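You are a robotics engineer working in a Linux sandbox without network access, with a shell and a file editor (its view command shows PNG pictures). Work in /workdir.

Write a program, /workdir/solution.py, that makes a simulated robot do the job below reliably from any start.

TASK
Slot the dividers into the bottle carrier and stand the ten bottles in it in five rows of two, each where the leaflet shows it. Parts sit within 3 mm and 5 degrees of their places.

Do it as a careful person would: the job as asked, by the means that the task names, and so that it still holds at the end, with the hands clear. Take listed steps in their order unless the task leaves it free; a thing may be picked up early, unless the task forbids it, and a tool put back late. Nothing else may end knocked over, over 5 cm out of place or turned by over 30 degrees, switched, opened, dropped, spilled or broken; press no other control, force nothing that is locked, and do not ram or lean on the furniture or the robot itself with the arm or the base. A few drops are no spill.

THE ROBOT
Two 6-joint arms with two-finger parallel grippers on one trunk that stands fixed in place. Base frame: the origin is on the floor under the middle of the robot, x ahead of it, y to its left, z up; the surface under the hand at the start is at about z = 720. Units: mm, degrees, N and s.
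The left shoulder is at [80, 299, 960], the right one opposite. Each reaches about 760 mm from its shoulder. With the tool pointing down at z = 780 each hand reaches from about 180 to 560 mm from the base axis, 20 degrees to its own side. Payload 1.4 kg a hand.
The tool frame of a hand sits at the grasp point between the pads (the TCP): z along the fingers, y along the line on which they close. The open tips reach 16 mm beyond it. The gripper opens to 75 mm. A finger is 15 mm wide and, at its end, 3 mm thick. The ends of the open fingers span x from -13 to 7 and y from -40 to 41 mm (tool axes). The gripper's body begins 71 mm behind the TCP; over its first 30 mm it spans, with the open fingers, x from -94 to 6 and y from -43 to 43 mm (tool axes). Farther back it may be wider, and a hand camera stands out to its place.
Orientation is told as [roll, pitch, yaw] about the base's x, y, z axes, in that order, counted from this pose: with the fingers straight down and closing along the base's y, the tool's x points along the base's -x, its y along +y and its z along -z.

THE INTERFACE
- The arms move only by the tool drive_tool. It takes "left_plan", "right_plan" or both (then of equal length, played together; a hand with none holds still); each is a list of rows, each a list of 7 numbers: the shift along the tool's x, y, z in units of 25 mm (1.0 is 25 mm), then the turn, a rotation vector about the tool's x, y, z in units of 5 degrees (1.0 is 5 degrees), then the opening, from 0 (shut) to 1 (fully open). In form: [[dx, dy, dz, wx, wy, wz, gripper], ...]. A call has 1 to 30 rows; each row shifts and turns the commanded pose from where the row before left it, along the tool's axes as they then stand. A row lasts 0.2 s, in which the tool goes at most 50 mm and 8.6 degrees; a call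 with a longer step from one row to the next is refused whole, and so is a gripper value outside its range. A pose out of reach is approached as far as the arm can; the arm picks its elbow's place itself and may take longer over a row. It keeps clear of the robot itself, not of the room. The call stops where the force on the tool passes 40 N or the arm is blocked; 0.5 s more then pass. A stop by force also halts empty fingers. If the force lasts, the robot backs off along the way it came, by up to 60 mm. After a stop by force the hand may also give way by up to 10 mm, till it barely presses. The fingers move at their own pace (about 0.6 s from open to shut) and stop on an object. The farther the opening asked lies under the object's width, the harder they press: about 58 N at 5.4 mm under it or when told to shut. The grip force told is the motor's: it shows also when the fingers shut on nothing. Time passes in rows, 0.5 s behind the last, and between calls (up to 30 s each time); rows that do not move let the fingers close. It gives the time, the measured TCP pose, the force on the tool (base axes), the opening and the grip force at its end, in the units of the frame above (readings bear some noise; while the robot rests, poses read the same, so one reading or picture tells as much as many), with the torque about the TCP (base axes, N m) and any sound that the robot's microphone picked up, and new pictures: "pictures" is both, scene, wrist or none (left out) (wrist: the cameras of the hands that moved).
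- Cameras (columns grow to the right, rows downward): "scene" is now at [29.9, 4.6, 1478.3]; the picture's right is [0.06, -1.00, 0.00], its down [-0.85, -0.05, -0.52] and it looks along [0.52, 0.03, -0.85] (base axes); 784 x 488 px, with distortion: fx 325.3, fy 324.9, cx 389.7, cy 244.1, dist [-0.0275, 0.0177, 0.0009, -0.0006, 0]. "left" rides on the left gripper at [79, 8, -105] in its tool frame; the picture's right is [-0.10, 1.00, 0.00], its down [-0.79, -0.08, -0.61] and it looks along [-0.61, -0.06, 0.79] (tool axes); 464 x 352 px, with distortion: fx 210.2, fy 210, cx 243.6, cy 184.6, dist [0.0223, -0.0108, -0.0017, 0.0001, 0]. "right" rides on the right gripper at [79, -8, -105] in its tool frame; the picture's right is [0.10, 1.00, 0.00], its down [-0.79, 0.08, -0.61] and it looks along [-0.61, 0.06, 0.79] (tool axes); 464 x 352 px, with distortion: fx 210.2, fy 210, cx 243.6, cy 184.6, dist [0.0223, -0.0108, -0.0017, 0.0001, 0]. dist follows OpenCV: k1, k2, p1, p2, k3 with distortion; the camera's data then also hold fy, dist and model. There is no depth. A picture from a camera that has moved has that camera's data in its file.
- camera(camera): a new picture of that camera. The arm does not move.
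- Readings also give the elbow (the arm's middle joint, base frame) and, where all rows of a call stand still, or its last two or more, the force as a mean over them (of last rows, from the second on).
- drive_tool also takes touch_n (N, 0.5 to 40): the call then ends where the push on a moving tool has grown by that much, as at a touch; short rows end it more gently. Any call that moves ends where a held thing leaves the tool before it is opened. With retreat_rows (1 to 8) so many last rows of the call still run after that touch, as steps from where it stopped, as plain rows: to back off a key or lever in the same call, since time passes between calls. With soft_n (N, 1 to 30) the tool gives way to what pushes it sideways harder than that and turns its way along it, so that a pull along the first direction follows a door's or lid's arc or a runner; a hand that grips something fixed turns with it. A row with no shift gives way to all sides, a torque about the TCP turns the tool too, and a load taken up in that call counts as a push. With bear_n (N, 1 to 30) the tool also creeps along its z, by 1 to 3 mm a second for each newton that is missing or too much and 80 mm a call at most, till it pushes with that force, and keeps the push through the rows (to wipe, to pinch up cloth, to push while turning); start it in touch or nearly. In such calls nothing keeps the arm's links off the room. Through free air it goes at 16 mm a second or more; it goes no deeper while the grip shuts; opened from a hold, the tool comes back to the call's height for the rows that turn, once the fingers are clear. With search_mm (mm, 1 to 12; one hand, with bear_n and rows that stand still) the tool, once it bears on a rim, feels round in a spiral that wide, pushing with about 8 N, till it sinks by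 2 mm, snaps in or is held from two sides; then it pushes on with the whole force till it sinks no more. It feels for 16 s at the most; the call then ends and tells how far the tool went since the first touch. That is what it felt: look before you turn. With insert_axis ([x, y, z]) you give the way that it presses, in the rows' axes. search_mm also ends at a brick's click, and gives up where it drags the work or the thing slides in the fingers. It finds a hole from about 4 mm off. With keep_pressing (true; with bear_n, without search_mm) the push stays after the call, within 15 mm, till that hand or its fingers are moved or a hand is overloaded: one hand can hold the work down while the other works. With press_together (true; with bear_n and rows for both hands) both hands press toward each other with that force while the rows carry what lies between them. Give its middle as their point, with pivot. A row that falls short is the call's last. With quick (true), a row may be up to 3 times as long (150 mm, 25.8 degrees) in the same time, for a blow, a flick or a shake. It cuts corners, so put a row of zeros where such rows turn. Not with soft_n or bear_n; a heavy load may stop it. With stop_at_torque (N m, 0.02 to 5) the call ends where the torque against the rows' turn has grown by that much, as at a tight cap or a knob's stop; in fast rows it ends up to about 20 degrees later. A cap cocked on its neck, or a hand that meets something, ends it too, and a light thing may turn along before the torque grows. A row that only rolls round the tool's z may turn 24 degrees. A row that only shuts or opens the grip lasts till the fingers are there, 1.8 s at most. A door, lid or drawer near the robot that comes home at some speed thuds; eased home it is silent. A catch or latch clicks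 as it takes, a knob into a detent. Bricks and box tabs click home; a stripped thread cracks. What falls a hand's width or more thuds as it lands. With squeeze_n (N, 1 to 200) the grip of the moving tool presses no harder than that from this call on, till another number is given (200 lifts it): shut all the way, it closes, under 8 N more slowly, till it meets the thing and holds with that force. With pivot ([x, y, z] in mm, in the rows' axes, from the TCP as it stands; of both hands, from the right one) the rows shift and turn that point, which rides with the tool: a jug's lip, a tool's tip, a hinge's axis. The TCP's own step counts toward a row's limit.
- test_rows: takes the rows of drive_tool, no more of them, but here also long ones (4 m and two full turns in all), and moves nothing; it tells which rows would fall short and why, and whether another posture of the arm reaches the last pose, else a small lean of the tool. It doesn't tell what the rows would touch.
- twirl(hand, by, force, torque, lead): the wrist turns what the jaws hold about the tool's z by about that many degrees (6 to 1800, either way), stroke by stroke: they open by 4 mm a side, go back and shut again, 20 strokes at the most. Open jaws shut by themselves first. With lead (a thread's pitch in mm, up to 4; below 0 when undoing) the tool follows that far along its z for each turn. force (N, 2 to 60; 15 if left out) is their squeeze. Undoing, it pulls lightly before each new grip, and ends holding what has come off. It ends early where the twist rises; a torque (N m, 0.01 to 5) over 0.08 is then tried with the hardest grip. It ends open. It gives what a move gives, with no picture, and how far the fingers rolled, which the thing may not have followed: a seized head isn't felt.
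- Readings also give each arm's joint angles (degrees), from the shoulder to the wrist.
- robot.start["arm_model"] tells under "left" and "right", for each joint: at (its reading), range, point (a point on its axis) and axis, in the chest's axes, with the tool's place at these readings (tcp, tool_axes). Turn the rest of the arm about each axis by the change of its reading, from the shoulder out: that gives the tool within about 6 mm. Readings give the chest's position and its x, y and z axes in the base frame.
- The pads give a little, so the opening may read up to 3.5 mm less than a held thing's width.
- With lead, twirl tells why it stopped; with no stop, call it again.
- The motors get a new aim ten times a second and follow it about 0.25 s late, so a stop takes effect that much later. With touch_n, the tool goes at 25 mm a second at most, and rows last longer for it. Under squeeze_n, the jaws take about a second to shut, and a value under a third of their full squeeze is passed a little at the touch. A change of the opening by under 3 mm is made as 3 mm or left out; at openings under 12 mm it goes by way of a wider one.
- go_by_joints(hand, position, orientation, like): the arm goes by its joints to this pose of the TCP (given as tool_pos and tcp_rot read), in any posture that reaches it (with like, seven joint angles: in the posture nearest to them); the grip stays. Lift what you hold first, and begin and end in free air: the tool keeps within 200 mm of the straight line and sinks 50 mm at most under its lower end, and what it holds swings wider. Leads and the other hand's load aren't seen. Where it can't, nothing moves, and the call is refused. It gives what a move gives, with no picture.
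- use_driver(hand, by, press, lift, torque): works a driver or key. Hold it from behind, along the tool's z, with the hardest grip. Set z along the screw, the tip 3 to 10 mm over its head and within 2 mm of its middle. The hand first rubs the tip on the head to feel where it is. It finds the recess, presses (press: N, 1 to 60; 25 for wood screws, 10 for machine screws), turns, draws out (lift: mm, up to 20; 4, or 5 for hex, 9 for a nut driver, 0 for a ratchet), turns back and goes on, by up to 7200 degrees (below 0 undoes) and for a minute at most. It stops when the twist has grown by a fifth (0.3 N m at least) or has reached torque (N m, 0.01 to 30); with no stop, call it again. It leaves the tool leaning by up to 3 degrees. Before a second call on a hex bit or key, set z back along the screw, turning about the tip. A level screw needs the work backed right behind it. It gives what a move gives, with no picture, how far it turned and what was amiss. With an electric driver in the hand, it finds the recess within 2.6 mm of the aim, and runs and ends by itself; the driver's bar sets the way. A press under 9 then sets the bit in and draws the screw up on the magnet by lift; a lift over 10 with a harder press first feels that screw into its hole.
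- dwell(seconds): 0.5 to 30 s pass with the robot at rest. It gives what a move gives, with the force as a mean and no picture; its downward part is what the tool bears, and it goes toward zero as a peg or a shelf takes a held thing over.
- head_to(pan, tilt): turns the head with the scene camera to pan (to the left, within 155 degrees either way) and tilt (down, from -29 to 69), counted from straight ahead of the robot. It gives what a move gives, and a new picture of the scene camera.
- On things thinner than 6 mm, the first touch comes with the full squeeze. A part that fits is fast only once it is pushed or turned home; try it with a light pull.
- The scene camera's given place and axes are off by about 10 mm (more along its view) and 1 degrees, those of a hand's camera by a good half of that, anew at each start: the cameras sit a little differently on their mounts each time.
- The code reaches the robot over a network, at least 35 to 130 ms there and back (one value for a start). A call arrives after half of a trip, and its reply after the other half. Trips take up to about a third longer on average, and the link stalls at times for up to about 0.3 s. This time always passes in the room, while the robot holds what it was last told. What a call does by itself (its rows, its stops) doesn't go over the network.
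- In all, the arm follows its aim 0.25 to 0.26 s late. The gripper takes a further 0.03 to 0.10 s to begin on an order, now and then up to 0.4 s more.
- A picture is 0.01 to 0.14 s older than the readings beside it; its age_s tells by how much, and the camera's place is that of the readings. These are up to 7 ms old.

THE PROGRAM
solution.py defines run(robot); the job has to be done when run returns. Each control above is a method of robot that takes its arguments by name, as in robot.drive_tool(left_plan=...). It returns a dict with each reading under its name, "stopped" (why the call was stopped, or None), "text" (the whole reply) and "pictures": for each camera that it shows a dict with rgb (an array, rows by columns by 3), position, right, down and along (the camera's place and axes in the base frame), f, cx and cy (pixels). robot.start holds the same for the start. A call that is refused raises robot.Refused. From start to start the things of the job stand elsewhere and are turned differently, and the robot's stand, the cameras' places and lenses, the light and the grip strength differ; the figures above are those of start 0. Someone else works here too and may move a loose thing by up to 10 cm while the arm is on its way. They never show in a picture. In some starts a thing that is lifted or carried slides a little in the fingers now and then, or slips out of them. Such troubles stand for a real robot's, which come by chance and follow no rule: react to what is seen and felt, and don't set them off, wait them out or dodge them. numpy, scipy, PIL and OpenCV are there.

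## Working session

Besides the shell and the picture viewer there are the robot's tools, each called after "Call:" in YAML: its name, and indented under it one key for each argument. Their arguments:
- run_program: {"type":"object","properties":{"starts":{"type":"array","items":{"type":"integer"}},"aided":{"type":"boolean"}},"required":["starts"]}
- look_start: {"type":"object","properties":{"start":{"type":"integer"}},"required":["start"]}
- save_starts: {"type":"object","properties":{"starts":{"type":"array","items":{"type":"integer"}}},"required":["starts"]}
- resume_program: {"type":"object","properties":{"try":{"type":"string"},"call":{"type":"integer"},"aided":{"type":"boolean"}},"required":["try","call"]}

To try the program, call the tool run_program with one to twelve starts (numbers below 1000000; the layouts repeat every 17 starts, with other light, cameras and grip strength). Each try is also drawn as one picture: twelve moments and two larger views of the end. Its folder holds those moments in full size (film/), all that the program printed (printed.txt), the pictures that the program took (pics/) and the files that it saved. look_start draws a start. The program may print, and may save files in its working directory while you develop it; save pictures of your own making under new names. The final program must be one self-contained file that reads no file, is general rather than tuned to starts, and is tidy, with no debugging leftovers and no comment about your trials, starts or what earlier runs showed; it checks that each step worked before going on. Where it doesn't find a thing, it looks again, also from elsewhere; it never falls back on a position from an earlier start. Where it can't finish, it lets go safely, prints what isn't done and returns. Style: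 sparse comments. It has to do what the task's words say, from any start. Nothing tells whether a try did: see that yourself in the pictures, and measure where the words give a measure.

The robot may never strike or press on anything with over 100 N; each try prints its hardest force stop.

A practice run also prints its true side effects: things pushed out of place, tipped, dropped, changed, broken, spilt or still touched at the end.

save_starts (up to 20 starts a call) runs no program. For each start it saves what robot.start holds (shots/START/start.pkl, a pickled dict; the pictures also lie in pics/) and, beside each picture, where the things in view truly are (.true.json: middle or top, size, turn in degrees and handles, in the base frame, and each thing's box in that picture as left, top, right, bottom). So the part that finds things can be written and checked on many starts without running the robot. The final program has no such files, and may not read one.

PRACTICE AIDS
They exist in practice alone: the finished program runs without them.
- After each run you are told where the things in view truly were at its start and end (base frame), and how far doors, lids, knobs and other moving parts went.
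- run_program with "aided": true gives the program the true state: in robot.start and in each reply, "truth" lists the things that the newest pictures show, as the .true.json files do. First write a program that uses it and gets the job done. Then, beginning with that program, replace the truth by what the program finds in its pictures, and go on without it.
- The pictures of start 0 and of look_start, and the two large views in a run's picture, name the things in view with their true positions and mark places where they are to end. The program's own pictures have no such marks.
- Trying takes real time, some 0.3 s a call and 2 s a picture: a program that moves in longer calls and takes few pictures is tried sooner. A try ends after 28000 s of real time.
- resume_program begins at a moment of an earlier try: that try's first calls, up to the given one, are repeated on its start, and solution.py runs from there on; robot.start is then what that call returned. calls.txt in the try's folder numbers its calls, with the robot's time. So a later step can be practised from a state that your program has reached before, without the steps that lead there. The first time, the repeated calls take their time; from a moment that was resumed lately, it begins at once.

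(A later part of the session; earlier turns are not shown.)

```bash
cd /workdir; cat src/a_geo.py src/b_models.py src/d_arm.py
```

```text
"""Slots the dividers into the bottle carrier and stands the ten bottles in it as the leaflet shows.

One Kalman filter holds the cameras' mounts, the arms' joint errors and the pose of every thing.
It is fed by matching the things' model edges in the pictures. Units: mm, degrees, N.
"""
from collections import namedtuple
from functools import cache, cached_property
from itertools import product

import cv2
import numpy as np
from scipy.spatial import ConvexHull
from scipy.spatial.transform import Rotation

TABLE = 720.0
DEG = np.pi / 180
UP = np.array([0.0, 0.0, 1.0])
norm = np.linalg.norm


# ---------------------------------------------------------------- geometry

def turn(vector):
    vector = np.asarray(vector, float)
    return Rotation.from_rotvec(vector.reshape(-1, 3) * DEG).as_matrix().reshape(vector.shape + (3,))


def turn_of(R):
    return Rotation.from_matrix(R.reshape(-1, 3, 3)).as_rotvec().reshape(R.shape[:-1]) / DEG


def pose(R=np.eye(3), p=(0, 0, 0)):
    p = np.asarray(p, float)
    T = np.zeros(np.broadcast_shapes(R.shape[:-2], p.shape[:-1]) + (4, 4))
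    T[..., :3, :3], T[..., :3, 3], T[..., 3, 3] = R, p, 1
    return T


def shift(x=0.0, y=0.0, z=0.0):
    return pose(p=(x, y, z))


def spin(yaw):
    return pose(turn(np.multiply.outer(yaw, UP)))


def tool(p, yaw=0.0, tilt=0.0):
    """Tool pose whose fingers lean from straight down toward the heading yaw."""
    return pose(turn([0, 0, yaw]) @ turn([0, 180 - tilt, 0]), p)


def inv(T):
    return np.linalg.inv(T)


def apply(T, points):
    return np.asarray(points, float) @ np.swapaxes(T[..., :3, :3], -1, -2) + (
        T[:3, 3] if T.ndim == 2 else T[..., None, :3, 3])


def unit(v):
    return v / np.maximum(norm(v, axis=-1, keepdims=True), 1e-9)


def twists(axes, points):
    """Columns of (speed at the origin, spin) for one degree about each axis through its point."""
    return np.hstack([np.cross(points, axes), axes]).T * DEG


def box(x, y, z):
    return np.array(list(product(x, y, z)), float)


def prism(radius, z0, z1, x=0.0):
    a = np.arange(12) * 30 * DEG
    return np.array([(x + 1.02 * radius * np.cos(t), 1.02 * radius * np.sin(t), z) for z in (z0, z1) for t in a])


def solids_of(hulls):
    """Convex solids as rows of 14 planes; a plane is negative on its inner side."""
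    return np.array([np.resize(np.unique(ConvexHull(h).equations.round(5), axis=0), (14, 4)) for h in hulls])


def skin_of(hulls, step):
    """Points spread along the edges of convex solids."""
    points = []
    for h in hulls:
        pairs = {tuple(sorted(p)) for s in ConvexHull(h).simplices for p in (s[:2], s[1:], s[::2])}
        points += [np.linspace(h[i], h[j], int(norm(h[i] - h[j]) / step) + 2) for i, j in sorted(pairs)]
    points = np.vstack(hulls + points)
    return points[np.unique((points / (0.7 * step)).round(), axis=0, return_index=True)[1]]


def heights(solids, points):
    flat = solids.reshape(-1, 4).astype(np.float32)
    return (flat[:, :3] @ points.T.astype(np.float32) + flat[:, 3:]).reshape(len(solids), 14, len(points))


def hidden(solids, eye, points, grow):
    """Which points lie behind one of the solids, grown by that much, as seen from the eye."""
    a, b = heights(solids, points) - grow, heights(solids, eye[None]) - grow
    t = a / np.where(a == b, 1e-9, a - b)
    enter = np.where(a > 0, np.where(b > 0, 2, t), 0).max(1)
    leave = np.where((a <= 0) & (b > 0), t, 1).min(1)
    return (enter < leave).any(0)


# ---------------------------------------------------------------- shapes

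# Outlines of the left hand's shut fingers as its camera sees them: finger, start, end.
FINGER_EDGES = np.array([
    (-1, 6.02, -2.21, 12.78, 6.11, -6.91, -13.61), (-1, 6.54, -6.59, -13.27, 6.35, -23.74, -53.66),
    (-1, 6.13, -23.97, -53.61, 4.58, -25.31, -61.58), (-1, 0.62, -24.46, -61.11, -45.72, -24.76, -60.82),
    (-1, -58.16, -2.81, -42.8, -10.19, 0.33, 10.54), (-1, -9.28, -0.31, 13.47, -0.47, -0.15, 16.38),
    (1, 5.95, 6.96, -14.25, 6.03, 2.19, 11.8), (1, 5.93, 22.22, -49.63, 6.39, 7.03, -14.37),
    (1, 3.49, 23.92, -70.18, 3.44, 23.98, -55.5), (1, -40.31, 24.92, -67.6, -1.45, 24.8, -67.75),
    (1, -8.55, -1.02, 10.35, -51.39, 1.7, -36.75), (1, 6.04, -11.97, -63.13, 6.11, -32.77, -63.2),
    (1, 0.65, -0.61, 15.28, -8.08, -0.74, 10.96)])
FINGER_TIP = np.vstack([box((0,), (0, 2.5), (16.3,)), box((6, -10), (0, 2.6), (13,)), box((6, -33), (0, 7), (-14,))])
FINGER_ROOT = np.vstack([box((6, -33), (0, 7), (-14,)), box((6, -70), (0, 24.5), (-53, -68))])
HAND_BODY = [box((-94, 6), (-50, 50), (-62, -88)), prism(32, -88, -200, -44)]
HAND_CAMERA = [box((-15, 80), (-12, 12), (-114, -136)), box((77, 112), (-25, 25), (-106, -142))]
LINK = solids_of([prism(45, -30, 290)])


def hand_hulls(width):
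    fingers = [(part + (0, width / 2, 0)) * (1, s, 1) for s in (-1, 1) for part in (FINGER_TIP, FINGER_ROOT)]
    return fingers + HAND_BODY + HAND_CAMERA


class Shape:
    """Edges are rows of: start, end, direction of the brighter side."""
    round = False
    spins = (0, 180)
    width, weight = 5.0, 0.35

    def __init__(self, hulls, edges=(), colour=None, paint=(), grips=()):
        self.solids, self.skin = solids_of(hulls), skin_of(hulls, 22)
        self.height = self.skin[:, 2].max()
        self.middle = UP * self.height / 2
        self.lines = np.array([list(e) + [(0, 0, 0)] * (5 - len(e)) for e in edges], float)
        self.colour, self.paint, self.grips = colour, np.array(paint, float), np.array(grips)

    def edges(self, eye):
        """An edge that comes with its two faces' normals counts only where it is an outline."""
        facing = ((eye - self.lines[:, :1]) * self.lines[:, 3:]).sum(2)
        return self.lines[facing.prod(1) <= 0, :3]

    def hides(self, eye, points):
        return hidden(self.solids, eye, points, -0.3)

    def painted(self, eye):
        return self.paint[~self.hides(eye, self.paint)]


class Bottle(Shape):
    round = True
    spins = range(0, 360, 10)

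    def __init__(self, profile, seams, neck, weight, colour):
        self.profile = np.array([(0, 0)] + profile + [(0, profile[-1][1] + 0.01)], float)
        self.seams, self.weight = np.array(seams, float).reshape(-1, 3), weight
        r, z = self.profile.T
        self.radius, self.width = r.max(), 2 * self.radius_at(neck + 8)
        self.shoulder = z[r > self.radius - 3].max()
        hulls = [prism(self.radius, 0, min(self.shoulder + 3, z[-1]))]
        if z[-1] > self.shoulder + 3:
            hulls.append(prism(r[z > self.shoulder + 2].max(), self.shoulder, z[-1]))
        hands = [tool((-3, 0, 0), 0, tilt) for tilt in range(-56, 71, 7)]
        super().__init__(hulls, colour=colour, grips=[shift(z=neck - apply(T, FINGER_TIP)[:, 2].min()) @ T for T in hands])

    def radius_at(self, z):
        return np.interp(z, self.profile[:, 1], self.profile[:, 0])

    def edges(self, eye):
        def ring(rz, a):
            return np.stack([rz[:, 0] * np.cos(a), rz[:, 0] * np.sin(a), rz[:, 1]], 1)

        p, far, toward = self.profile, norm(eye[:2]) + 1e-6, np.arctan2(eye[1], eye[0])
        dr, dz = np.diff(p, axis=0).T
        limit = (p[:-1, 0] + dr / np.maximum(dz, 1e-6) * (eye[2] - p[:-1, 1])) / far
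        side = np.flatnonzero(abs(limit) < 1)
        half = np.arccos(limit[side])
        lines = [(ring(p[side], toward + s * half), ring(p[side + 1], toward + s * half)) for s in (-1, 1)]
        a = np.arange(48) * 7.5 * DEG
        seen = np.cos(a) > limit[:, None]
        rim = (seen[:-1] != seen[1:]) & (dr[:-1] * dz[1:] > dz[:-1] * dr[1:])[:, None]
        i, k = np.nonzero(rim)
        lines.append([ring(p[i + 1], toward + a[k] + s * 3.75 * DEG) for s in (-1, 1)])
        lines = [np.stack([u, v, 0 * u], 1) for u, v in lines]
        for seam in self.seams:
            face = min(np.searchsorted(p[:, 1], seam[1]), len(seen)) - 1
            shown = seen[face] & (np.cos(a) > 0.45) & (seen[-1] | (seam[1] < self.height - 3))
            angles = toward + a[seen[-1] if seam[1] >= self.height else shown]
            u, v = (ring(np.tile(seam, (len(angles), 1)), angles + s * 3.75 * DEG) for s in (-1, 1))
            lines.append(np.stack([u, v, 0 * u + seam[2] * UP], 1))
        return np.vstack(lines)

    def hides(self, eye, points):
        ray = points[:, None] + unit(eye - points)[:, None] * np.arange(3, 150, 4.0)[:, None]
        return (norm(ray[..., :2], axis=2) < self.radius_at(ray[..., 2]) - 0.3).any(1)

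    def painted(self, eye):
        a, z = np.meshgrid(np.arctan2(eye[1], eye[0]) + np.linspace(-0.8, 0.8, 4), np.linspace(15, self.shoulder - 6, 8))
        r = self.radius_at(z)
        return np.stack([r * np.cos(a), r * np.sin(a), z], 2).reshape(-1, 3)


def tint(red, blue, brightness):
    """Mean and spread of the logarithms of red over green, blue over green and brightness."""
    return (red, blue, brightness), (0.055 + 0.1 * abs(red), 0.055 + 0.15 * abs(blue), 0.33)


FLOOR, WALL, HANDLE = 10.0, 69.0, 101.1
GROOVES = (91.5, 30.5, -30.5, -91.5)
ANY = (0, 0, 0)


def carrier_shape():
    """x points away from the labelled wall, y along the carrier."""
    edges = [((-70.2, -21, 15.7), (-70.2, 21, 15.7), UP), ((-70.2, -21, 62), (-70.2, 21, 62), -UP)]
    hulls = [box((-69.4, 69.4), (-160, 160), (2, FLOOR)), box((-3.5, 3.5), (-159, 159), (2, 38.7))]
    stops = (153,) + GROOVES + (-153,)
    for s in (-1, 1):
        x, y = np.array([s, 0, 0]), np.array([0, s, 0])
        hulls += [box((60.2 * s, 69.6 * s), (-160, 160), (2, WALL)), box((-69.6, 69.6), (150.3 * s, 159.7 * s), (2, 61)),
                  box((-69.6, 69.6), (151.8 * s, 158.5 * s), (85.5, HANDLE))]
        edges += [((69.9 * s, -147, 68.7), (69.9 * s, 147, 68.7), -x), ((3.5 * s, -147, 38.7), (3.5 * s, 147, 38.7), -x),
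                  ((69.4 * s, -157, 2.2), (69.4 * s, 157, 2.2)), ((-67, 160.5 * s, 2.2), (67, 160.5 * s, 2.2)),
                  ((-70.2, 23.1 * s, 17), (-70.2, 23.1 * s, 60), -y)]
        edges += [((60.2 * s, a - 8, 69.2), (60.2 * s, b + 8, 69.2), x) for a, b in zip(stops, stops[1:])]
        for t in (-1, 1):
            face, bar = (155 + 4.7 * t) * s, (155.15 + 3.35 * t) * s
            hulls.append(box((42.3 * t, 69.6 * t), (150.3 * s, 159.7 * s), (2, 85.5)))
            edges += [((-65, bar, HANDLE), (65, bar, HANDLE), ANY, t * y, UP),
                      ((-40, bar, 85.5), (40, bar, 85.5), ANY, t * y, -UP), ((-40, face, 61), (40, face, 61)),
                      ((-42.3, face, 63), (-42.3, face, 80)), ((42.3, face, 63), (42.3, face, 80)),
                      ((69.6 * t, 160 * s, 3), (69.6 * t, 160 * s, 81), ANY, (t, 0, 0), y),
                      ((69.6 * t, 150.2 * s, 72), (69.6 * t, 150.2 * s, 83), ANY, (t, 0, 0), -y)]
            edges += [((60 * s, g + 3.3 * t, 14), (60 * s, g + 3.3 * t, 60), (0, t, 0)) for g in GROOVES]
    return Shape(hulls, edges, tint(0.28, -0.4, 0), box((-65, 65), (-122, -61, 0, 61, 122), (WALL,)))


def divider_shape():
    """x points along the divider, whose origin is the middle of its foot."""
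    edges = []
    for s in (-1, 1):
        y = 2.4 * s
        edges += [((-57, y, 71), (57, y, 71), (0, -s, 0)), ((62 * s, -1, 70.9), (62 * s, 1, 70.9), ANY, (s, 0, 0), UP)]
        for t in (-1, 1):
            edges += [((63.3 * t, y, 8), (63.3 * t, y, 66), ANY, (t, 0, 0), (0, s, 0)), ((10 * t, y, -0.8), (56 * t, y, -0.8)),
                      ((5 * t, y, 6), (5 * t, y, 28), ANY, (-t, 0, 0), (0, s, 0))]
    paint = np.vstack([box((-48, -24, 0, 24, 48), (-2.4, 2.4), (42, 60)), box((-48, -24, 0, 24, 48), (0,), (71,))])
    grips = [tool((x, 0, 61), 0, tilt) for x in (0, -20, -40) for tilt in range(0, 71, 5)]
    return Shape([box((-63.3, 63.3), (-2.4, 2.4), (0, 71))], edges, tint(0.22, -0.38, -0.1), paint, grips)


CARRIER, DIVIDER = carrier_shape(), divider_shape()

# A bottle: profile as (radius, height), seams as (radius, height, brighter side), how low to grip, weight, colour.
WAISTED = ([(24, 0), (24.6, 3.6), (24.5, 27.3), (21.4, 57.4), (22.7, 72), (24.9, 95.2), (24, 102.7), (16, 123.6),
            (19.4, 124.2), (19.3, 146.8), (18.5, 148.1)], [(18.6, 147.9, 0)], 124, 1.8)
FLASK = ([(22.8, 0), (23.3, 2.9), (23.4, 150.4), (22.5, 151.4)], [(23.4, 125.4, 1), (23.6, 123.5, -1), (19.8, 151.8, 0)],
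         126, 2.65)
BOTTLES = {
    "black": Bottle([(22.5, 0), (25.3, 1.9), (25.6, 41.2), (24.6, 48), (24.4, 66.4), (25.5, 72.5), (25.9, 92.9),
                     (24.9, 100.8), (15.6, 115.4), (18.9, 117.1), (18.8, 136.5), (11.9, 137.6), (11.9, 153.1),
                     (10.9, 154.1)], [], 116, 1.8, tint(0.01, -0.07, -1.1)),
    "pink": Bottle([(22.2, 0), (26, 2.9), (26, 93.5), (24.6, 96.3), (24.3, 117.9), (23.2, 119.3), (19, 119.6),
                    (16.9, 126.7), (11, 132.4), (3.5, 135)], [], 99, 0.85, tint(0.28, -0.06, 0)),
    "green": Bottle(*WAISTED, tint(-0.42, -0.93, -0.55)),
    "blue": Bottle([(23, 0), (24.8, 2.8), (25, 95.1), (24.5, 99.1), (24.3, 115.5), (22.8, 117.1), (13, 117.3),
                    (12.8, 129.4), (9.6, 134.8), (3.2, 138.1)], [], 97, 1.8, tint(-0.22, 0.24, -0.25)),
    "coral": Bottle(*FLASK, tint(0.78, 0.01, 0)),
    "lilac": Bottle(*WAISTED, tint(0.12, 0.14, -0.35)),
    "purple": Bottle(*FLASK, tint(0.5, 0.58, -0.55)),
    "white": Bottle([(20.9, 0), (23.9, 2.5), (24, 115.8), (24.5, 119), (24.3, 148), (23, 149.5)], [(24.8, 117.6, 1)],
                    125, 2.1, tint(0, -0.04, -0.05)),
    "yellow": Bottle([(21.1, 0), (24.3, 1.5), (24.9, 99.8), (21.9, 104), (21.8, 120.7), (21.1, 121.2)], [(21.7, 120.8, 0)],
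                     106, 1.65, tint(0.08, -0.83, -0.25)),
    "grey": Bottle([(24.3, 0), (24.8, 3.9), (25.3, 100), (25.2, 124.2), (24, 125.2)], [(25.6, 101.4, 1)],
                   104, 1.65, tint(-0.07, 0.03, -0.55)),
}

# The leaflet's steps: the bottles of each pair of cells, at the back and at the labelled wall.
LEAFLET = (("black", "pink"), ("green", "blue"), ("coral", "lilac"), ("purple", "white"), ("yellow", "grey"))
CELLS = {name: shift(x, 122 - 61 * i, FLOOR) for i, pair in enumerate(LEAFLET) for name, x in zip(pair, (32, -32))}
SLOTS = [shift(0, y, FLOOR) for y in GROOVES]


# ---------------------------------------------------------------- arms

class Chain:
    """Kinematics of one arm; all methods take batches."""

    def __init__(self, model, chest):
        self.used = np.flatnonzero(norm(model["axis"], axis=1) > 0.5)
        self.zero, self.range = (np.array(model[k], float)[self.used] for k in ("at", "range"))
        self.points = apply(chest, model["point"])[self.used]
        self.axes = unit(np.array(model["axis"])[self.used]) @ chest[:3, :3].T
        self.tool = chest @ pose(turn(turn_of(np.array(model["tool_axes"]).T)), model["tcp"])
        self.cross = np.cross(np.eye(3), self.axes[:, None])

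    def forward(self, q):
        """Tool pose, and the axis and a point of each joint."""
        a = ((q - self.zero) * DEG)[..., None, None]
        R = np.eye(3) + np.sin(a) * self.cross + (1 - np.cos(a)) * (self.cross @ self.cross)
        T = pose(R, self.points - (R @ self.points[..., None])[..., 0])
        for j in range(1, 6):
            T[..., j, :, :] = T[..., j - 1, :, :] @ T[..., j, :, :]
        axes, points = ((T[..., :3, :3] @ v[..., None])[..., 0] for v in (self.axes, self.points))
        return T[..., 5, :, :] @ self.tool, axes, points + T[..., :3, 3]

    def jacobian(self, q, point=None):
        """Tool pose, and the mm and degrees by which a degree of each joint moves a point on the tool."""
        T, axes, points = self.forward(q)
        lever = (T[..., None, :3, 3] if point is None else point) - points
        return T, np.swapaxes(np.concatenate([np.cross(axes, lever) * DEG, axes], -1), -1, -2)

    def inverse(self, goal, q=(0, 20, 80, 40, 90, 0)):
        """Joint angles, and whether they meet the goal."""
        q = np.zeros(goal.shape[:-2] + (6,)) + q
        scale = np.array([1, 1, 1, 4, 4, 4])
        for _ in range(25):
            T, J = self.jacobian(q)
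            e = scale * np.concatenate([goal[..., :3, 3] - T[..., :3, 3],
                                        turn_of(goal[..., :3, :3] @ np.swapaxes(T[..., :3, :3], -1, -2))], -1)
            if abs(e).max() < 0.01:
                break
            Jt = np.swapaxes(J, -1, -2) * scale
            step = np.linalg.solve(Jt @ np.swapaxes(Jt, -1, -2) + 0.02 * np.eye(6), Jt @ e[..., None])[..., 0]
            step /= np.maximum(1, abs(step).max(-1, keepdims=True) / 20)
            q = np.clip(q + step, np.maximum(self.range[:, 0], (-999, -999, 15, -999, 0, -999)), self.range[:, 1])
        return q, norm(e, axis=-1) < 0.5


OPEN, HAND_WEIGHT = 75.0, 10.0
STIFFNESS = np.array([14, 13.2, 13.2, 1.72, 1.72, 1.72])
FRICTION = np.array([0.53, 0.37, 0.73, 0.93, 0.88, 0.96])
DRAG = np.array([0, 0.31, 0.12, 0.4, 0.5, 0])
DROOP = np.array([0, 0.06, 0.03, 0.2, 0.3, 0])
PLAY = np.array([0.25, 0.1, 0.12, 0.15, 0.2, 0.2])


class Arm:
    """An arm as a frame. Its true joint angles are the readings plus an offset, a sag and some play."""

    def __init__(self, belief, name, start):
        self.belief, self.name, self.side = belief, name, 1 if name == "left" else -1
        self.chain = Chain(start["arm_model"][name], shift(*start["chest position"]))
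        self.slot, self.local = belief.add(self, 18), np.zeros((3, 6))
        self.local[1, 3] = 0.6
        belief.loosen(self.slot, np.diag(np.r_[1.2, 1.8, 1.8, 1.8, 1.5, 1.5, 0, 0.1, 0.1, 0.3, 0.3, 0.3, PLAY]))
        self.q, self.held = self.chain.zero, None
        self.read(start)
        self.camera = Frame(belief, inv(self.chain.forward(self.q)[0]) @ camera_pose(start["pictures"][name]), self)
        self.camera.loosen((6, 6, 7, 0.55, 0.55, 0.55))
        self.command, self.opening = self.q, OPEN
        self.friction, self.bias, self.calibrated = FRICTION.copy(), np.zeros(6), False

    def read(self, reply):
        R = Rotation.from_euler("xyz", reply[self.name + "_tcp_rot"], degrees=True).as_matrix() @ np.diag([-1, 1, -1])
        joints = np.array(reply[self.name + "_joint angles"])[self.chain.used]
        before, self.q = self.q, self.chain.inverse(pose(R, reply[self.name + "_tool_pos"]), joints)[0]
        self.width = reply[self.name + "_gripper_width"]
        self.cache = None
        moved = abs(self.q - before).max()
        if moved > 0.05:
            self.local = self.local * [[1], [1], [0]]
            self.belief.loosen(slice(self.slot.stop - 6, self.slot.stop), np.diag(PLAY), anew=True)
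            self.doubt(0.012 * np.sqrt(moved))

    def doubt(self, degrees):
        self.belief.loosen(slice(self.slot.start, self.slot.start + 6), degrees * np.eye(6))

    def moments(self, q):
        """About each joint: the lever of the hand's weight, and the moment of the load. Lengths in 100 mm."""
        T, axes, points = self.chain.forward(q)
        load = apply(self.held.local, self.held.shape.middle) if self.held else np.zeros(3)
        hand, load = (-np.cross(axes, apply(T, [p]) - points)[..., 2] / 100 for p in ((-35, 0, -100), load))
        return hand, load * (self.held.shape.weight if self.held else 0)

    def levers(self, q):
        hand, load = self.moments(q)
        return hand + load / HAND_WEIGHT

    def slack(self, q):
        """True joint angles less the readings."""
        return self.local[0] + self.local[1] * self.levers(q) + self.local[2]

    def lead(self, way, q=None):
        """How far the command has to run ahead of each joint to move it that way, or to keep it still."""
        hand, load = self.moments(self.q if q is None else q)
        load = load / STIFFNESS
        return way * (self.friction + DRAG * abs(hand) + 0.08 * abs(load)) + self.bias - DROOP * hand - load

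    def solve(self, goal):
        """True joint angles for tool poses, and by how many degrees they keep within reach."""
        q, met = self.chain.inverse(goal)
        read = q - self.slack(q)
        low, high = (self.chain.range + (5, -5)).T
        low[2] = 32
        return q, np.where(met, np.minimum(read - low, high - read).min(-1), -99)

    def state(self):
        if self.cache is None or self.cache[0] is not self.local:
            q = self.q + self.slack(self.q)
            self.cache = self.local, (q, *self.chain.forward(q), self.levers(self.q))
        return self.cache[1]

    @property
    def joints(self):
        return self.state()[0]

    @property
    def pose(self):
        return self.state()[1]

    def correct(self, error):
        self.local = self.local + error.reshape(3, 6)

    def motion(self):
        _, _, axes, points, levers = self.state()
        M, J = np.zeros((6, len(self.belief.cov))), twists(axes, points)
        M[:, self.slot] = np.hstack([J, J * levers, J])
        return M

    def solids(self, q=None):
        T, axes, points = self.state()[1:4] if q is None else self.chain.forward(q)
        parts = [hand_solids(round(self.width)) @ inv(T)]
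        for j in (1, 2):
            z = unit(points[j + 1] - points[j])
            parts.append(LINK @ inv(pose(np.array([axes[j], np.cross(z, axes[j]), z]).T, points[j])))
        return np.vstack(parts)

    def trace_fingers(self, view):
        lines = (FINGER_EDGES[:, 1:].reshape(-1, 2, 3) + FINGER_EDGES[:, :1, None] * (0, self.width / 2, 0)) * (1, self.side, 1)
        lines = np.array([[0.9, 0.1], [0.1, 0.9], [0, 0]]) @ lines
        points, tangents, bright = view.spread(lines, self.camera.local[:3, 3], 3)
        uv, normals, _, motion = view.trace(apply(self.pose, points), tangents @ self.pose[:3, :3].T, bright)
        return uv, normals, np.full(len(uv), -self.side), motion


@cache
def hand_solids(width):
    return solids_of(hand_hulls(width))


@cache
def hand_skin(width):
    hulls = hand_hulls(width)
    return np.vstack([skin_of(hulls[:4], 11), skin_of(hulls[4:6], 35), skin_of(hulls[6:], 18)])


def camera_pose(picture):
    return pose(turn(turn_of(np.array([picture[k] for k in ("right", "down", "along")]).T)), picture["position"])
```

```bash
cd /workdir; cat src/c_vision.py src/z_dbg.py
```

```text
# ---------------------------------------------------------------- seeing

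SEEN = 0.42


class View:
    """One picture and the frame of the camera that took it."""

    def __init__(self, picture, camera):
        self.picture, self.camera, self.rgb = picture, camera, np.asarray(picture["rgb"])
        self.size = np.array(self.rgb.shape[1::-1])

    @cached_property
    def light(self):
        return cv2.GaussianBlur((self.rgb.astype(np.float32) / 255) ** 2.2 + 0.01, (0, 0), 0.6)

    @cached_property
    def gradients(self):
        """Slopes of brightness and of two hues, taken in linear light so that blur does not shift an edge."""
        around = cv2.GaussianBlur(self.light, (0, 0), 6)
        balance = around.mean(2, keepdims=True) / around
        mix = np.float32([[0.33, 0.9, 0.45], [0.34, -0.9, 0.45], [0.33, 0, -0.9]])
        return [cv2.Scharr(self.light, -1, *order) * balance @ mix for order in ((1, 0), (0, 1))]

    @cached_property
    def gain(self):
        return 0.8 / cv2.GaussianBlur(self.light.mean(2), (0, 0), 1.5)

    @cached_property
    def colours(self):
        image = np.log(cv2.GaussianBlur(self.rgb.astype(np.float32), (0, 0), 0.8) + 12)
        r, g, b = np.moveaxis(image, 2, 0)
        return np.dstack([r - g, b - g, image.max(2) - np.log(140)])

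    @cached_property
    def edge_maps(self):
        """For each of twelve directions, how near a pixel lies to an edge across that direction."""
        gx, gy = (cv2.GaussianBlur(g, (0, 0), 0.7) for g in self.gradients)
        maps = []
        for a in np.arange(12) * 15 * DEG:
            c, s = float(np.cos(a)), float(np.sin(a))
            across, along = norm(gx * c + gy * s, axis=2), norm(gy * c - gx * s, axis=2)
            sides = [cv2.warpAffine(across, np.float32([[1, 0, k * c], [0, 1, k * s]]), across.shape[::-1]) for k in (-1, 1)]
            ridge = edge_strength(across, along, self.gain) * (across >= np.maximum(*sides))
            maps.append(cv2.GaussianBlur(cv2.dilate(ridge, np.ones((3, 3))), (0, 0), 0.9))
        return np.array(maps)

    def project(self, points):
        p, local = self.picture, apply(inv(self.camera.pose), points)
        depth = np.maximum(local[..., 2], 1)
        x, y = local[..., 0] / depth, local[..., 1] / depth
        r = np.minimum(x * x + y * y, 3)
        k1, k2, p1, p2, k3 = p.get("dist", (0,) * 5)
        s = 1 + r * (k1 + r * (k2 + r * k3))
        u, v = np.clip(x, -2, 2), np.clip(y, -2, 2)
        return np.stack([p["f"] * (x * s + 2 * p1 * u * v + p2 * (r + 2 * u * u)) + p["cx"],
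                         p.get("fy", p["f"]) * (y * s + 2 * p2 * u * v + p1 * (r + 2 * v * v)) + p["cy"]], -1)

    def inside(self, uv):
        return ((uv > 3) & (uv < self.size - 4)).all(-1)

    def pixels(self, uv):
        uv = np.clip(uv + 0.5, 0, self.size - 1).astype(int)
        return uv[..., 1], uv[..., 0]

    def likeness(self, uv, colour):
        off = (self.colours[self.pixels(uv)] - colour[0]) / colour[1]
        return 1 / (1 + ((off ** 2).sum(-1) / 9) ** 2)

    def spread(self, lines, eye, step):
        """Points about step pixels apart on the edges, with their tangents and brighter sides."""
        a, b, bright = np.moveaxis(lines, 1, 0)
        ends = np.r_[0, np.cumsum(norm(unit(a - eye) - unit(b - eye), axis=1) * self.picture["f"] / step + 1e-9)]
        at = np.interp(np.arange(0.5, ends[-1]), ends, np.arange(len(ends)))
        i = at.astype(int)
        near, far = (at - i) * norm(a - eye, axis=1)[i], (i + 1 - at) * norm(b - eye, axis=1)[i]
        return a[i] + (b - a)[i] * (near / (near + far))[:, None], unit(b - a)[i], bright[i]

    def trace(self, points, tangents, bright):
        """Pixels, normals and polarities of edge points, and their motion along the normal for a twist."""
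        uv = self.project(points)
        slope = (self.project(points[:, None] + 0.01 * np.eye(3)) - uv[:, None]) * 100
        t = unit((slope * tangents[:, :, None]).sum(1))
        normals = np.stack([t[:, 1], -t[:, 0]], 1)
        d = (slope * normals[:, None]).sum(2)
        return uv, normals, np.sign((d * bright).sum(1)), np.hstack([d, np.cross(points, d)])

    def candidates(self, uv, normals, polarity, reach):
        """Offsets and strengths of the clearest edges along each normal."""
        s = np.arange(-reach - 0.5, reach + 0.51, 0.5)
        n, t = normals[:, None], normals[:, None, ::-1] * (-1, 1)
        grids = [(uv[:, None] + s[:, None] * n + o * t).astype(np.float32) for o in (-1.5, 0, 1.5)]
        gx, gy = (sum(cv2.remap(g, m, None, cv2.INTER_CUBIC) for m in grids) / 3 for g in self.gradients)
        signed = gx * n[..., :1] + gy * n[..., 1:]
        across, along = norm(signed, axis=2), norm(gx * t[..., :1] + gy * t[..., 1:], axis=2)
        a, b, c = across[:, :-2], across[:, 1:-1], across[:, 2:]
        peak = (b > a) & (b >= c) & (signed[:, 1:-1, 0] * polarity[:, None] >= 0)
        strength = peak * edge_strength(across, along, cv2.remap(self.gain, grids[1], None, cv2.INTER_LINEAR))[:, 1:-1]
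        offset = peak * (s[1:-1] + 0.25 * (a - c) / np.minimum(a - 2 * b + c, -1e-6))
        best = np.argsort(-strength, 1)[:, :3 + min(reach // 6, 4)]
        return np.take_along_axis(offset, best, 1), np.take_along_axis(strength, best, 1)


def edge_strength(across, along, gain):
    e = (gain * np.maximum(across - 1.5 * along, 0)) ** 2
    return e / (e + 4)


def assign(expected, offsets, strengths, sigma):
    """Soft choice among edge candidates: offset, weight and log likelihood of each point."""
    w = strengths * np.exp(-0.5 * np.minimum(((offsets - expected[..., None]) / sigma) ** 2, 60))
    total = w.sum(-1)
    return (w * offsets).sum(-1) / (total + 1e-12), total / (total + 0.15), np.log1p(total / 0.15)


def best_match(A, offsets, strengths, weight, wide):
    """The likeliest motion A z of the edge points, for z drawn from a unit normal."""
    A, offsets, strengths, weight = (np.float32(v) for v in (A, offsets, strengths, weight))
    z = np.float32(np.random.default_rng(0).normal(size=(300 if wide > 8 else 60 if wide else 1, A.shape[1])))
    z[0] = 0
    sigmas = (4, 3, 3) * (wide > 8) + (2, 2, 1.5) * (wide > 0) + (1.3, 1, 0.8, 0.7, 0.7)
    for i, sigma in enumerate(sigmas):
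        m, w, gain = assign(z @ A.T, offsets, strengths, sigma)
        keep = np.argsort(0.5 * (z * z).sum(1) - gain @ weight)[:max(6, int(len(z) * (0.6 if i else 1)))]
        w = w[keep] * weight / sigma ** 2
        z = np.linalg.solve((A.T * w[:, None]) @ A + np.eye(len(A.T), dtype="f"), ((w * m[keep]) @ A)[..., None])[..., 0]
    return A @ z[0]


class Frame:
    """An uncertain pose relative to a parent; its errors are mm and degrees in its own axes."""

    def __init__(self, belief, local, parent=None):
        self.belief, self.local, self.parent = belief, local, parent
        self.slot = belief.add(self, 6)

    @property
    def pose(self):
        return self.parent.pose @ self.local if self.parent else self.local

    @property
    def at(self):
        return self.pose[:3, 3]

    def correct(self, error):
        self.local = self.local @ pose(turn(error[3:]), error[:3])

    def motion(self):
        M = self.parent.motion() if self.parent else np.zeros((6, len(self.belief.cov)))
        R = self.pose[:3, :3]
        M[:, self.slot] = np.hstack([np.vstack([R, 0 * R]), twists(R.T, self.at)])
        return M

    def loosen(self, spread, axes=None, anew=False):
        """Adds doubt, given along the frame's own axes or those of another pose."""
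        R = np.eye(3) if axes is None else self.pose[:3, :3].T @ axes[:3, :3]
        self.belief.loosen(self.slot, np.kron(np.eye(2), R) * spread, anew)

    def put(self, T, parent, spread, axes=np.eye(4)):
        self.parent, self.local = parent, inv(parent.pose) @ T if parent else T
        self.loosen(spread, axes, anew=True)


class Thing(Frame):
    def __init__(self, belief, name, shape):
        super().__init__(belief, np.eye(4))
        self.name, self.shape, self.known = name, shape, False

    def motion(self):
        M = super().motion()
        if self.shape.round:
            M[:, self.slot.stop - 1] = 0
        return M

    @property
    def middle(self):
        return apply(self.pose, self.shape.middle)

    def solids(self):
        return self.shape.solids @ inv(self.pose)


class Belief:
    """The Kalman filter over all frames."""

    def __init__(self):
        self.frames, self.cov, self.things, self.arms = [], np.zeros((0, 0)), [], []

    def add(self, frame, size):
        self.frames.append(frame)
        self.cov = np.pad(self.cov, (0, size))
        return slice(len(self.cov) - size, len(self.cov))

    def loosen(self, slot, root, anew=False):
        if anew:
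            self.cov[slot] = self.cov[:, slot] = 0
        self.cov[slot, slot] += root @ root.T

    def save(self):
        return [f.local for f in self.frames], self.cov.copy()

    def restore(self, saved, error=None):
        self.cov = saved[1].copy()
        for frame, local in zip(self.frames, saved[0]):
            frame.local = local
            if error is not None:
                frame.correct(error[frame.slot])

    def screens(self, thing, view, riders=True):
        """Solids that may hide the thing in that view; riders are the things that stand in it."""
        others = [t for t in self.things if t.known and t is not thing and (riders or t.parent is not thing)]
        return np.vstack([t.solids() for t in others] +
                         [a.solids()[:6 if a.camera is view.camera else None] for a in self.arms])

    def outline(self, shape, T, view, screens, step=4):
        eye = apply(inv(T), view.camera.at)
        local, tangents, bright = view.spread(shape.edges(eye), eye, step)
        points = apply(T, local)
        ok = view.inside(view.project(points))
        ok[ok] = ~shape.hides(eye, local[ok]) & ~hidden(screens, view.camera.at, points[ok], 2)
        return points[ok], tangents[ok] @ T[:3, :3].T, bright[ok] @ T[:3, :3].T

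    def match(self, pairs, trace, fresh=False, trust=1.0):
        """Iterated update from the edges that trace(frame, view) expects. Gives their number and the share found."""
        saved, error = self.save(), np.zeros(len(self.cov))
        for attempt in range(4):
            parts = [(frame, view, *trace(frame, view)) for frame, view in pairs]
            parts = [p for p in parts if len(p[2]) >= 6]
            if not parts:
                self.restore(saved)
                return 0, 0.0
            J = np.vstack([d @ (frame.motion() - view.camera.motion()) for frame, view, _, _, _, d in parts])
            weight = np.concatenate([np.full(len(p[2]), min(0.5, 40 / len(p[2]))) for p in parts])
            used = np.flatnonzero(abs(J).max(0) > 1e-9)
            values, vectors = np.linalg.eigh(self.cov[np.ix_(used, used)])
            A = J[:, used] @ vectors * np.sqrt(abs(values))
            A = A @ np.linalg.eigh(A.T @ A)[1][:, -14:]
            doubt = 0 if attempt else float(np.percentile(norm(A, axis=1), 80))
            doubt *= doubt > 1
            found = [view.candidates(uv, n, sign, int(min(4 + 2.5 * doubt, 50))) for _, view, uv, n, sign, _ in parts]
            offsets, strengths = (np.vstack(c) for c in zip(*found))
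            moved = best_match(A, offsets, strengths, weight, doubt)
            m, w, _ = assign(moved, offsets, strengths, 0.7)
            if fresh and not attempt:
                pairs[0][0].loosen((60, 60, 0, 0, 0, 20), np.eye(4))
                saved = self.save()
            JW = J.T * (trust * w * weight / 0.5 ** 2)
            cov = np.linalg.solve(np.eye(len(error)) + self.cov @ (JW @ J), self.cov)
            error = cov @ (JW @ (m + J @ error))
            self.restore(saved, error)
            if abs(moved).max() < 1.5:
                break
        self.cov = (cov + cov.T) / 2
        return len(w), float(np.average(w, weights=weight))

    def tracer(self, pairs, step=4):
        screens = {pair: self.screens(*pair) for pair in pairs}
        return lambda thing, view: view.trace(*self.outline(thing.shape, thing.pose, view, screens[thing, view], step))

    def locate(self, view):
        """Roughly places a hand's camera by all things at once. Tells whether the view can be trusted."""
        pairs = [(t, view) for t in self.things if t.known and t.parent not in self.arms]
        trace, saved, arm = self.tracer(pairs, 6), self.save(), view.camera.parent
        for doubt, need in ((0, 0.55), (1.2, 0.62)):
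            arm.doubt(doubt)
            count, share = self.match(pairs, trace, trust=0.1)
            log('    locate', arm.name, doubt, count, share) if share < 0.62 or doubt else 0 #dbg
            if count >= 40 and share >= need:
                arm.calibrated = True
                return True
            self.restore(saved)
        return arm.calibrated

    def colour_share(self, thing, views):
        likeness = []
        for view in views:
            points = apply(thing.pose, thing.shape.painted(apply(inv(thing.pose), view.camera.at)))
            uv = view.project(points)
            ok = view.inside(uv) & ~hidden(self.screens(thing, view), view.camera.at, points, 2)
            likeness += list(view.likeness(uv[ok], thing.shape.colour))
        return np.mean(likeness) if len(likeness) > 3 else 0.7

    def fit(self, thing, views, fresh=False):
        """Updates the thing if the pictures show it about where it is believed to be.

        Gives the quality of the match, or None if too little of the thing is in sight."""
        saved, pairs = self.save(), [(thing, view) for view in views]
        count, share = self.match(pairs, self.tracer(pairs), fresh)
        quality = share * min(1.0, 0.3 + self.colour_share(thing, views)) if count >= 15 else None
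        if (quality or 0) < SEEN:
            self.restore(saved)
        return quality

    def scan(self, thing, views, stances, centre, reach):
        """The best poses of the thing, in one of the stances, within reach (in x and y) of the centre."""
        shape, screens, found = thing.shape, [self.screens(thing, v, riders=False) for v in views], []
        grid = box(np.arange(-38, 40, 4), np.arange(-38, 40, 4), (0,))
        tiles = box(*(c + 80 * (np.arange(n) - (n - 1) / 2) for c, n in zip(centre, np.ceil(np.divide(reach, 40)))), (0,))
        for tile, stance in product(tiles, stances):
            T, paint = pose(p=tile) @ stance, []
            for view, screen in zip(views, screens):
                if view.inside(view.project(T[:3, 3] + box((-60, 60), (-60, 60), (0, 80)))).any():
                    points = apply(T, shape.painted(apply(inv(T), view.camera.at)))
                    points = points[view.inside(view.project(points)) & ~hidden(screen, view.camera.at, points, 0)]
                    paint.append(view.likeness(view.project(grid[:, None] + points), shape.colour))
            paint = np.hstack(paint + [np.zeros((len(grid), 1))]).mean(1)
            moves, paint = grid[paint > 0.5], paint[paint > 0.5]
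            if not len(moves):
                continue
            edges = [np.zeros((len(moves), 6))]
            for view, screen in zip(views, screens):
                points, tangents, bright = self.outline(shape, T, view, screen, 10 if shape is CARRIER else 5)
                normals = view.trace(points, tangents, bright)[1]
                sector = (np.arctan2(normals[:, 1], normals[:, 0]) / DEG / 15).round().astype(int) % 12
                edges.append(view.edge_maps[(sector, *view.pixels(view.project(moves[:, None] + points)))])
            score = np.hstack(edges).mean(1) * np.minimum(1, 0.2 + paint)
            while score.max() > 0.3:
                found.append((score.max(), pose(p=moves[score.argmax()]) @ T))
                score[norm(moves - moves[score.argmax()], axis=1) < 25] = 0
        best = []
        for _, T in sorted(found, key=lambda f: -f[0]):
            if len(best) < 8 and all(norm(T[:3, 3] - other[:3, 3]) > 14 for other in best):
                best.append(T)
        return best

    def choose(self, thing, views, poses, spread, need=0.5, parent=None):
        """Fits the thing from each of the poses and keeps the best match, if that is good enough."""
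        saved, before, best = self.save(), thing.parent, (need, None)
        for T in poses:
            thing.put(T, parent, spread)
            quality = self.fit(thing, views, fresh=parent is None) or 0
            if quality > best[0] and not self.overlaps(thing):
                best = quality, self.save()
            self.restore(saved)
        if best[1] is None:
            thing.parent = before
            return 0
        self.restore(best[1])
        thing.known = True
        return best[0]

    def overlaps(self, thing):
        points = apply(thing.pose, thing.shape.skin)
        for other in self.things:
            if other.known and other is not thing:
                if norm(other.middle - thing.middle) < 20 or heights(other.solids(), points).max(1).min() < -9:
                    return True
        return False


import sys, time, pickle, os
np.set_printoptions(precision=2, suppress=True, linewidth=250, legacy='1.25')
DBG = dict(t=0, n=0, shot=0, out=None, calls=[], truth={}, t0=time.time(), pic=None)
def log(*a):
    print('%5.1f' % DBG['t'], *[round(float(x), 2) if isinstance(x, (float, np.floating)) else x for x in a], file=DBG['out'], flush=True)
def shoot(job):
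    DBG['shot'] += 1
    log('  shot', DBG['shot'], 'call', DBG['n'])
    if DBG['pic']: DBG['pic'](job, DBG['shot'])
def true(job, thing, parent, place):
    L = [t for k in ('scene', 'left', 'right') for t in DBG['truth'].get(k, [])]
    c = [t for t in L if t['name'] == 'bottle carrier']
    m = [t for t in L if thing.name in t['name'] and 'tray' not in t['name'] and (thing.shape.round or c and norm(t['centre'] - thing.middle - c[0]['centre'] + job.carrier.middle) < 24)]
    if not c or not m: return None
    C = pose(turn([0, 0, c[0]['yaw'] + 90]), [*c[0]['centre'][:2], 720]) if parent else np.eye(4)
    if parent and abs(turn_of(job.carrier.pose[:3, :3])[2] - c[0]['yaw'] - 90) < .6: C[:3, :3] = job.carrier.pose[:3, :3]
    return str(apply(inv(C @ place), m[0]['centre']) - UP * thing.shape.height / 2) + ' tilt %s abs %s' % (m[0]['tilt'], thing.middle - m[0]['centre'])
def bias(job, arm):
    t = arm.held; L = [x for k in ('scene', 'left', 'right') for x in DBG['truth'].get(k, [])]
    c = [x for x in L if x['name'] == 'bottle carrier']; m = [x for x in L if t.name in x['name']]
    if not (c and m and t.shape.round and job.inside(t.pose)): return ''
    C = pose(turn([0, 0, c[0]['yaw'] + 90]), [*c[0]['centre'][:2], 720])
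    e = apply(inv(job.carrier.pose), t.middle) - apply(inv(C), m[0]['centre']); y = unit((job.carrier.pose[:3, :3].T @ arm.pose[:3, 1]) * (1, 1, 0))
    return 'BIAS %s %d %.1f %.1f %.1f' % (t.name, t.at[2] - 730, e @ np.cross(y, UP), e @ y, e[2])
class Spy:
    def __init__(s, robot):
        s.r, s.start, s.Refused = robot, robot.start, robot.Refused
        s.keep('start', {}, robot.start)
    def keep(s, name, k, r):
        c = dict(r); c['pictures'] = {}
        for n, p in r.get('pictures', {}).items():
            c['pictures'][n] = dict(p, rgb=cv2.imencode('.png', np.asarray(p['rgb']), [cv2.IMWRITE_PNG_COMPRESSION, 1])[1] if name == 'start' else None)
        DBG['calls'].append((name, k, c))
    def __getattr__(s, name):
        def f(**k):
            DBG['n'] += 1
            try: r = getattr(s.r, name)(**k)
            except s.Refused as e:
                log('REFUSED', name, e); DBG['calls'].append((name, k, str(e))); raise
            DBG['t'] = r.get('time_s', DBG['t']); s.keep(name, k, r)
            if 'time_s' in r: DBG['last'] = r
            if 'truth' in r and r.get('pictures'): DBG['truth'][list(r['pictures'])[0]] = r['truth']
            ex = {a: b for a, b in r.items() if a not in s.start and 'mean' not in a and a != 'taken' and 'allow' not in a}
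            if r.get('stopped') or ex: log('REPLY', name, r.get('stopped'), ex)
            return r
        return f
_run = run
def run(robot):
    DBG['out'] = open('out.txt', 'w')
    try: _run(Spy(robot))
    finally:
        log('END real', time.time() - DBG['t0'], 'cpu', time.process_time())
        pickle.dump(DBG['calls'], open('calls.pkl', 'wb'))
```

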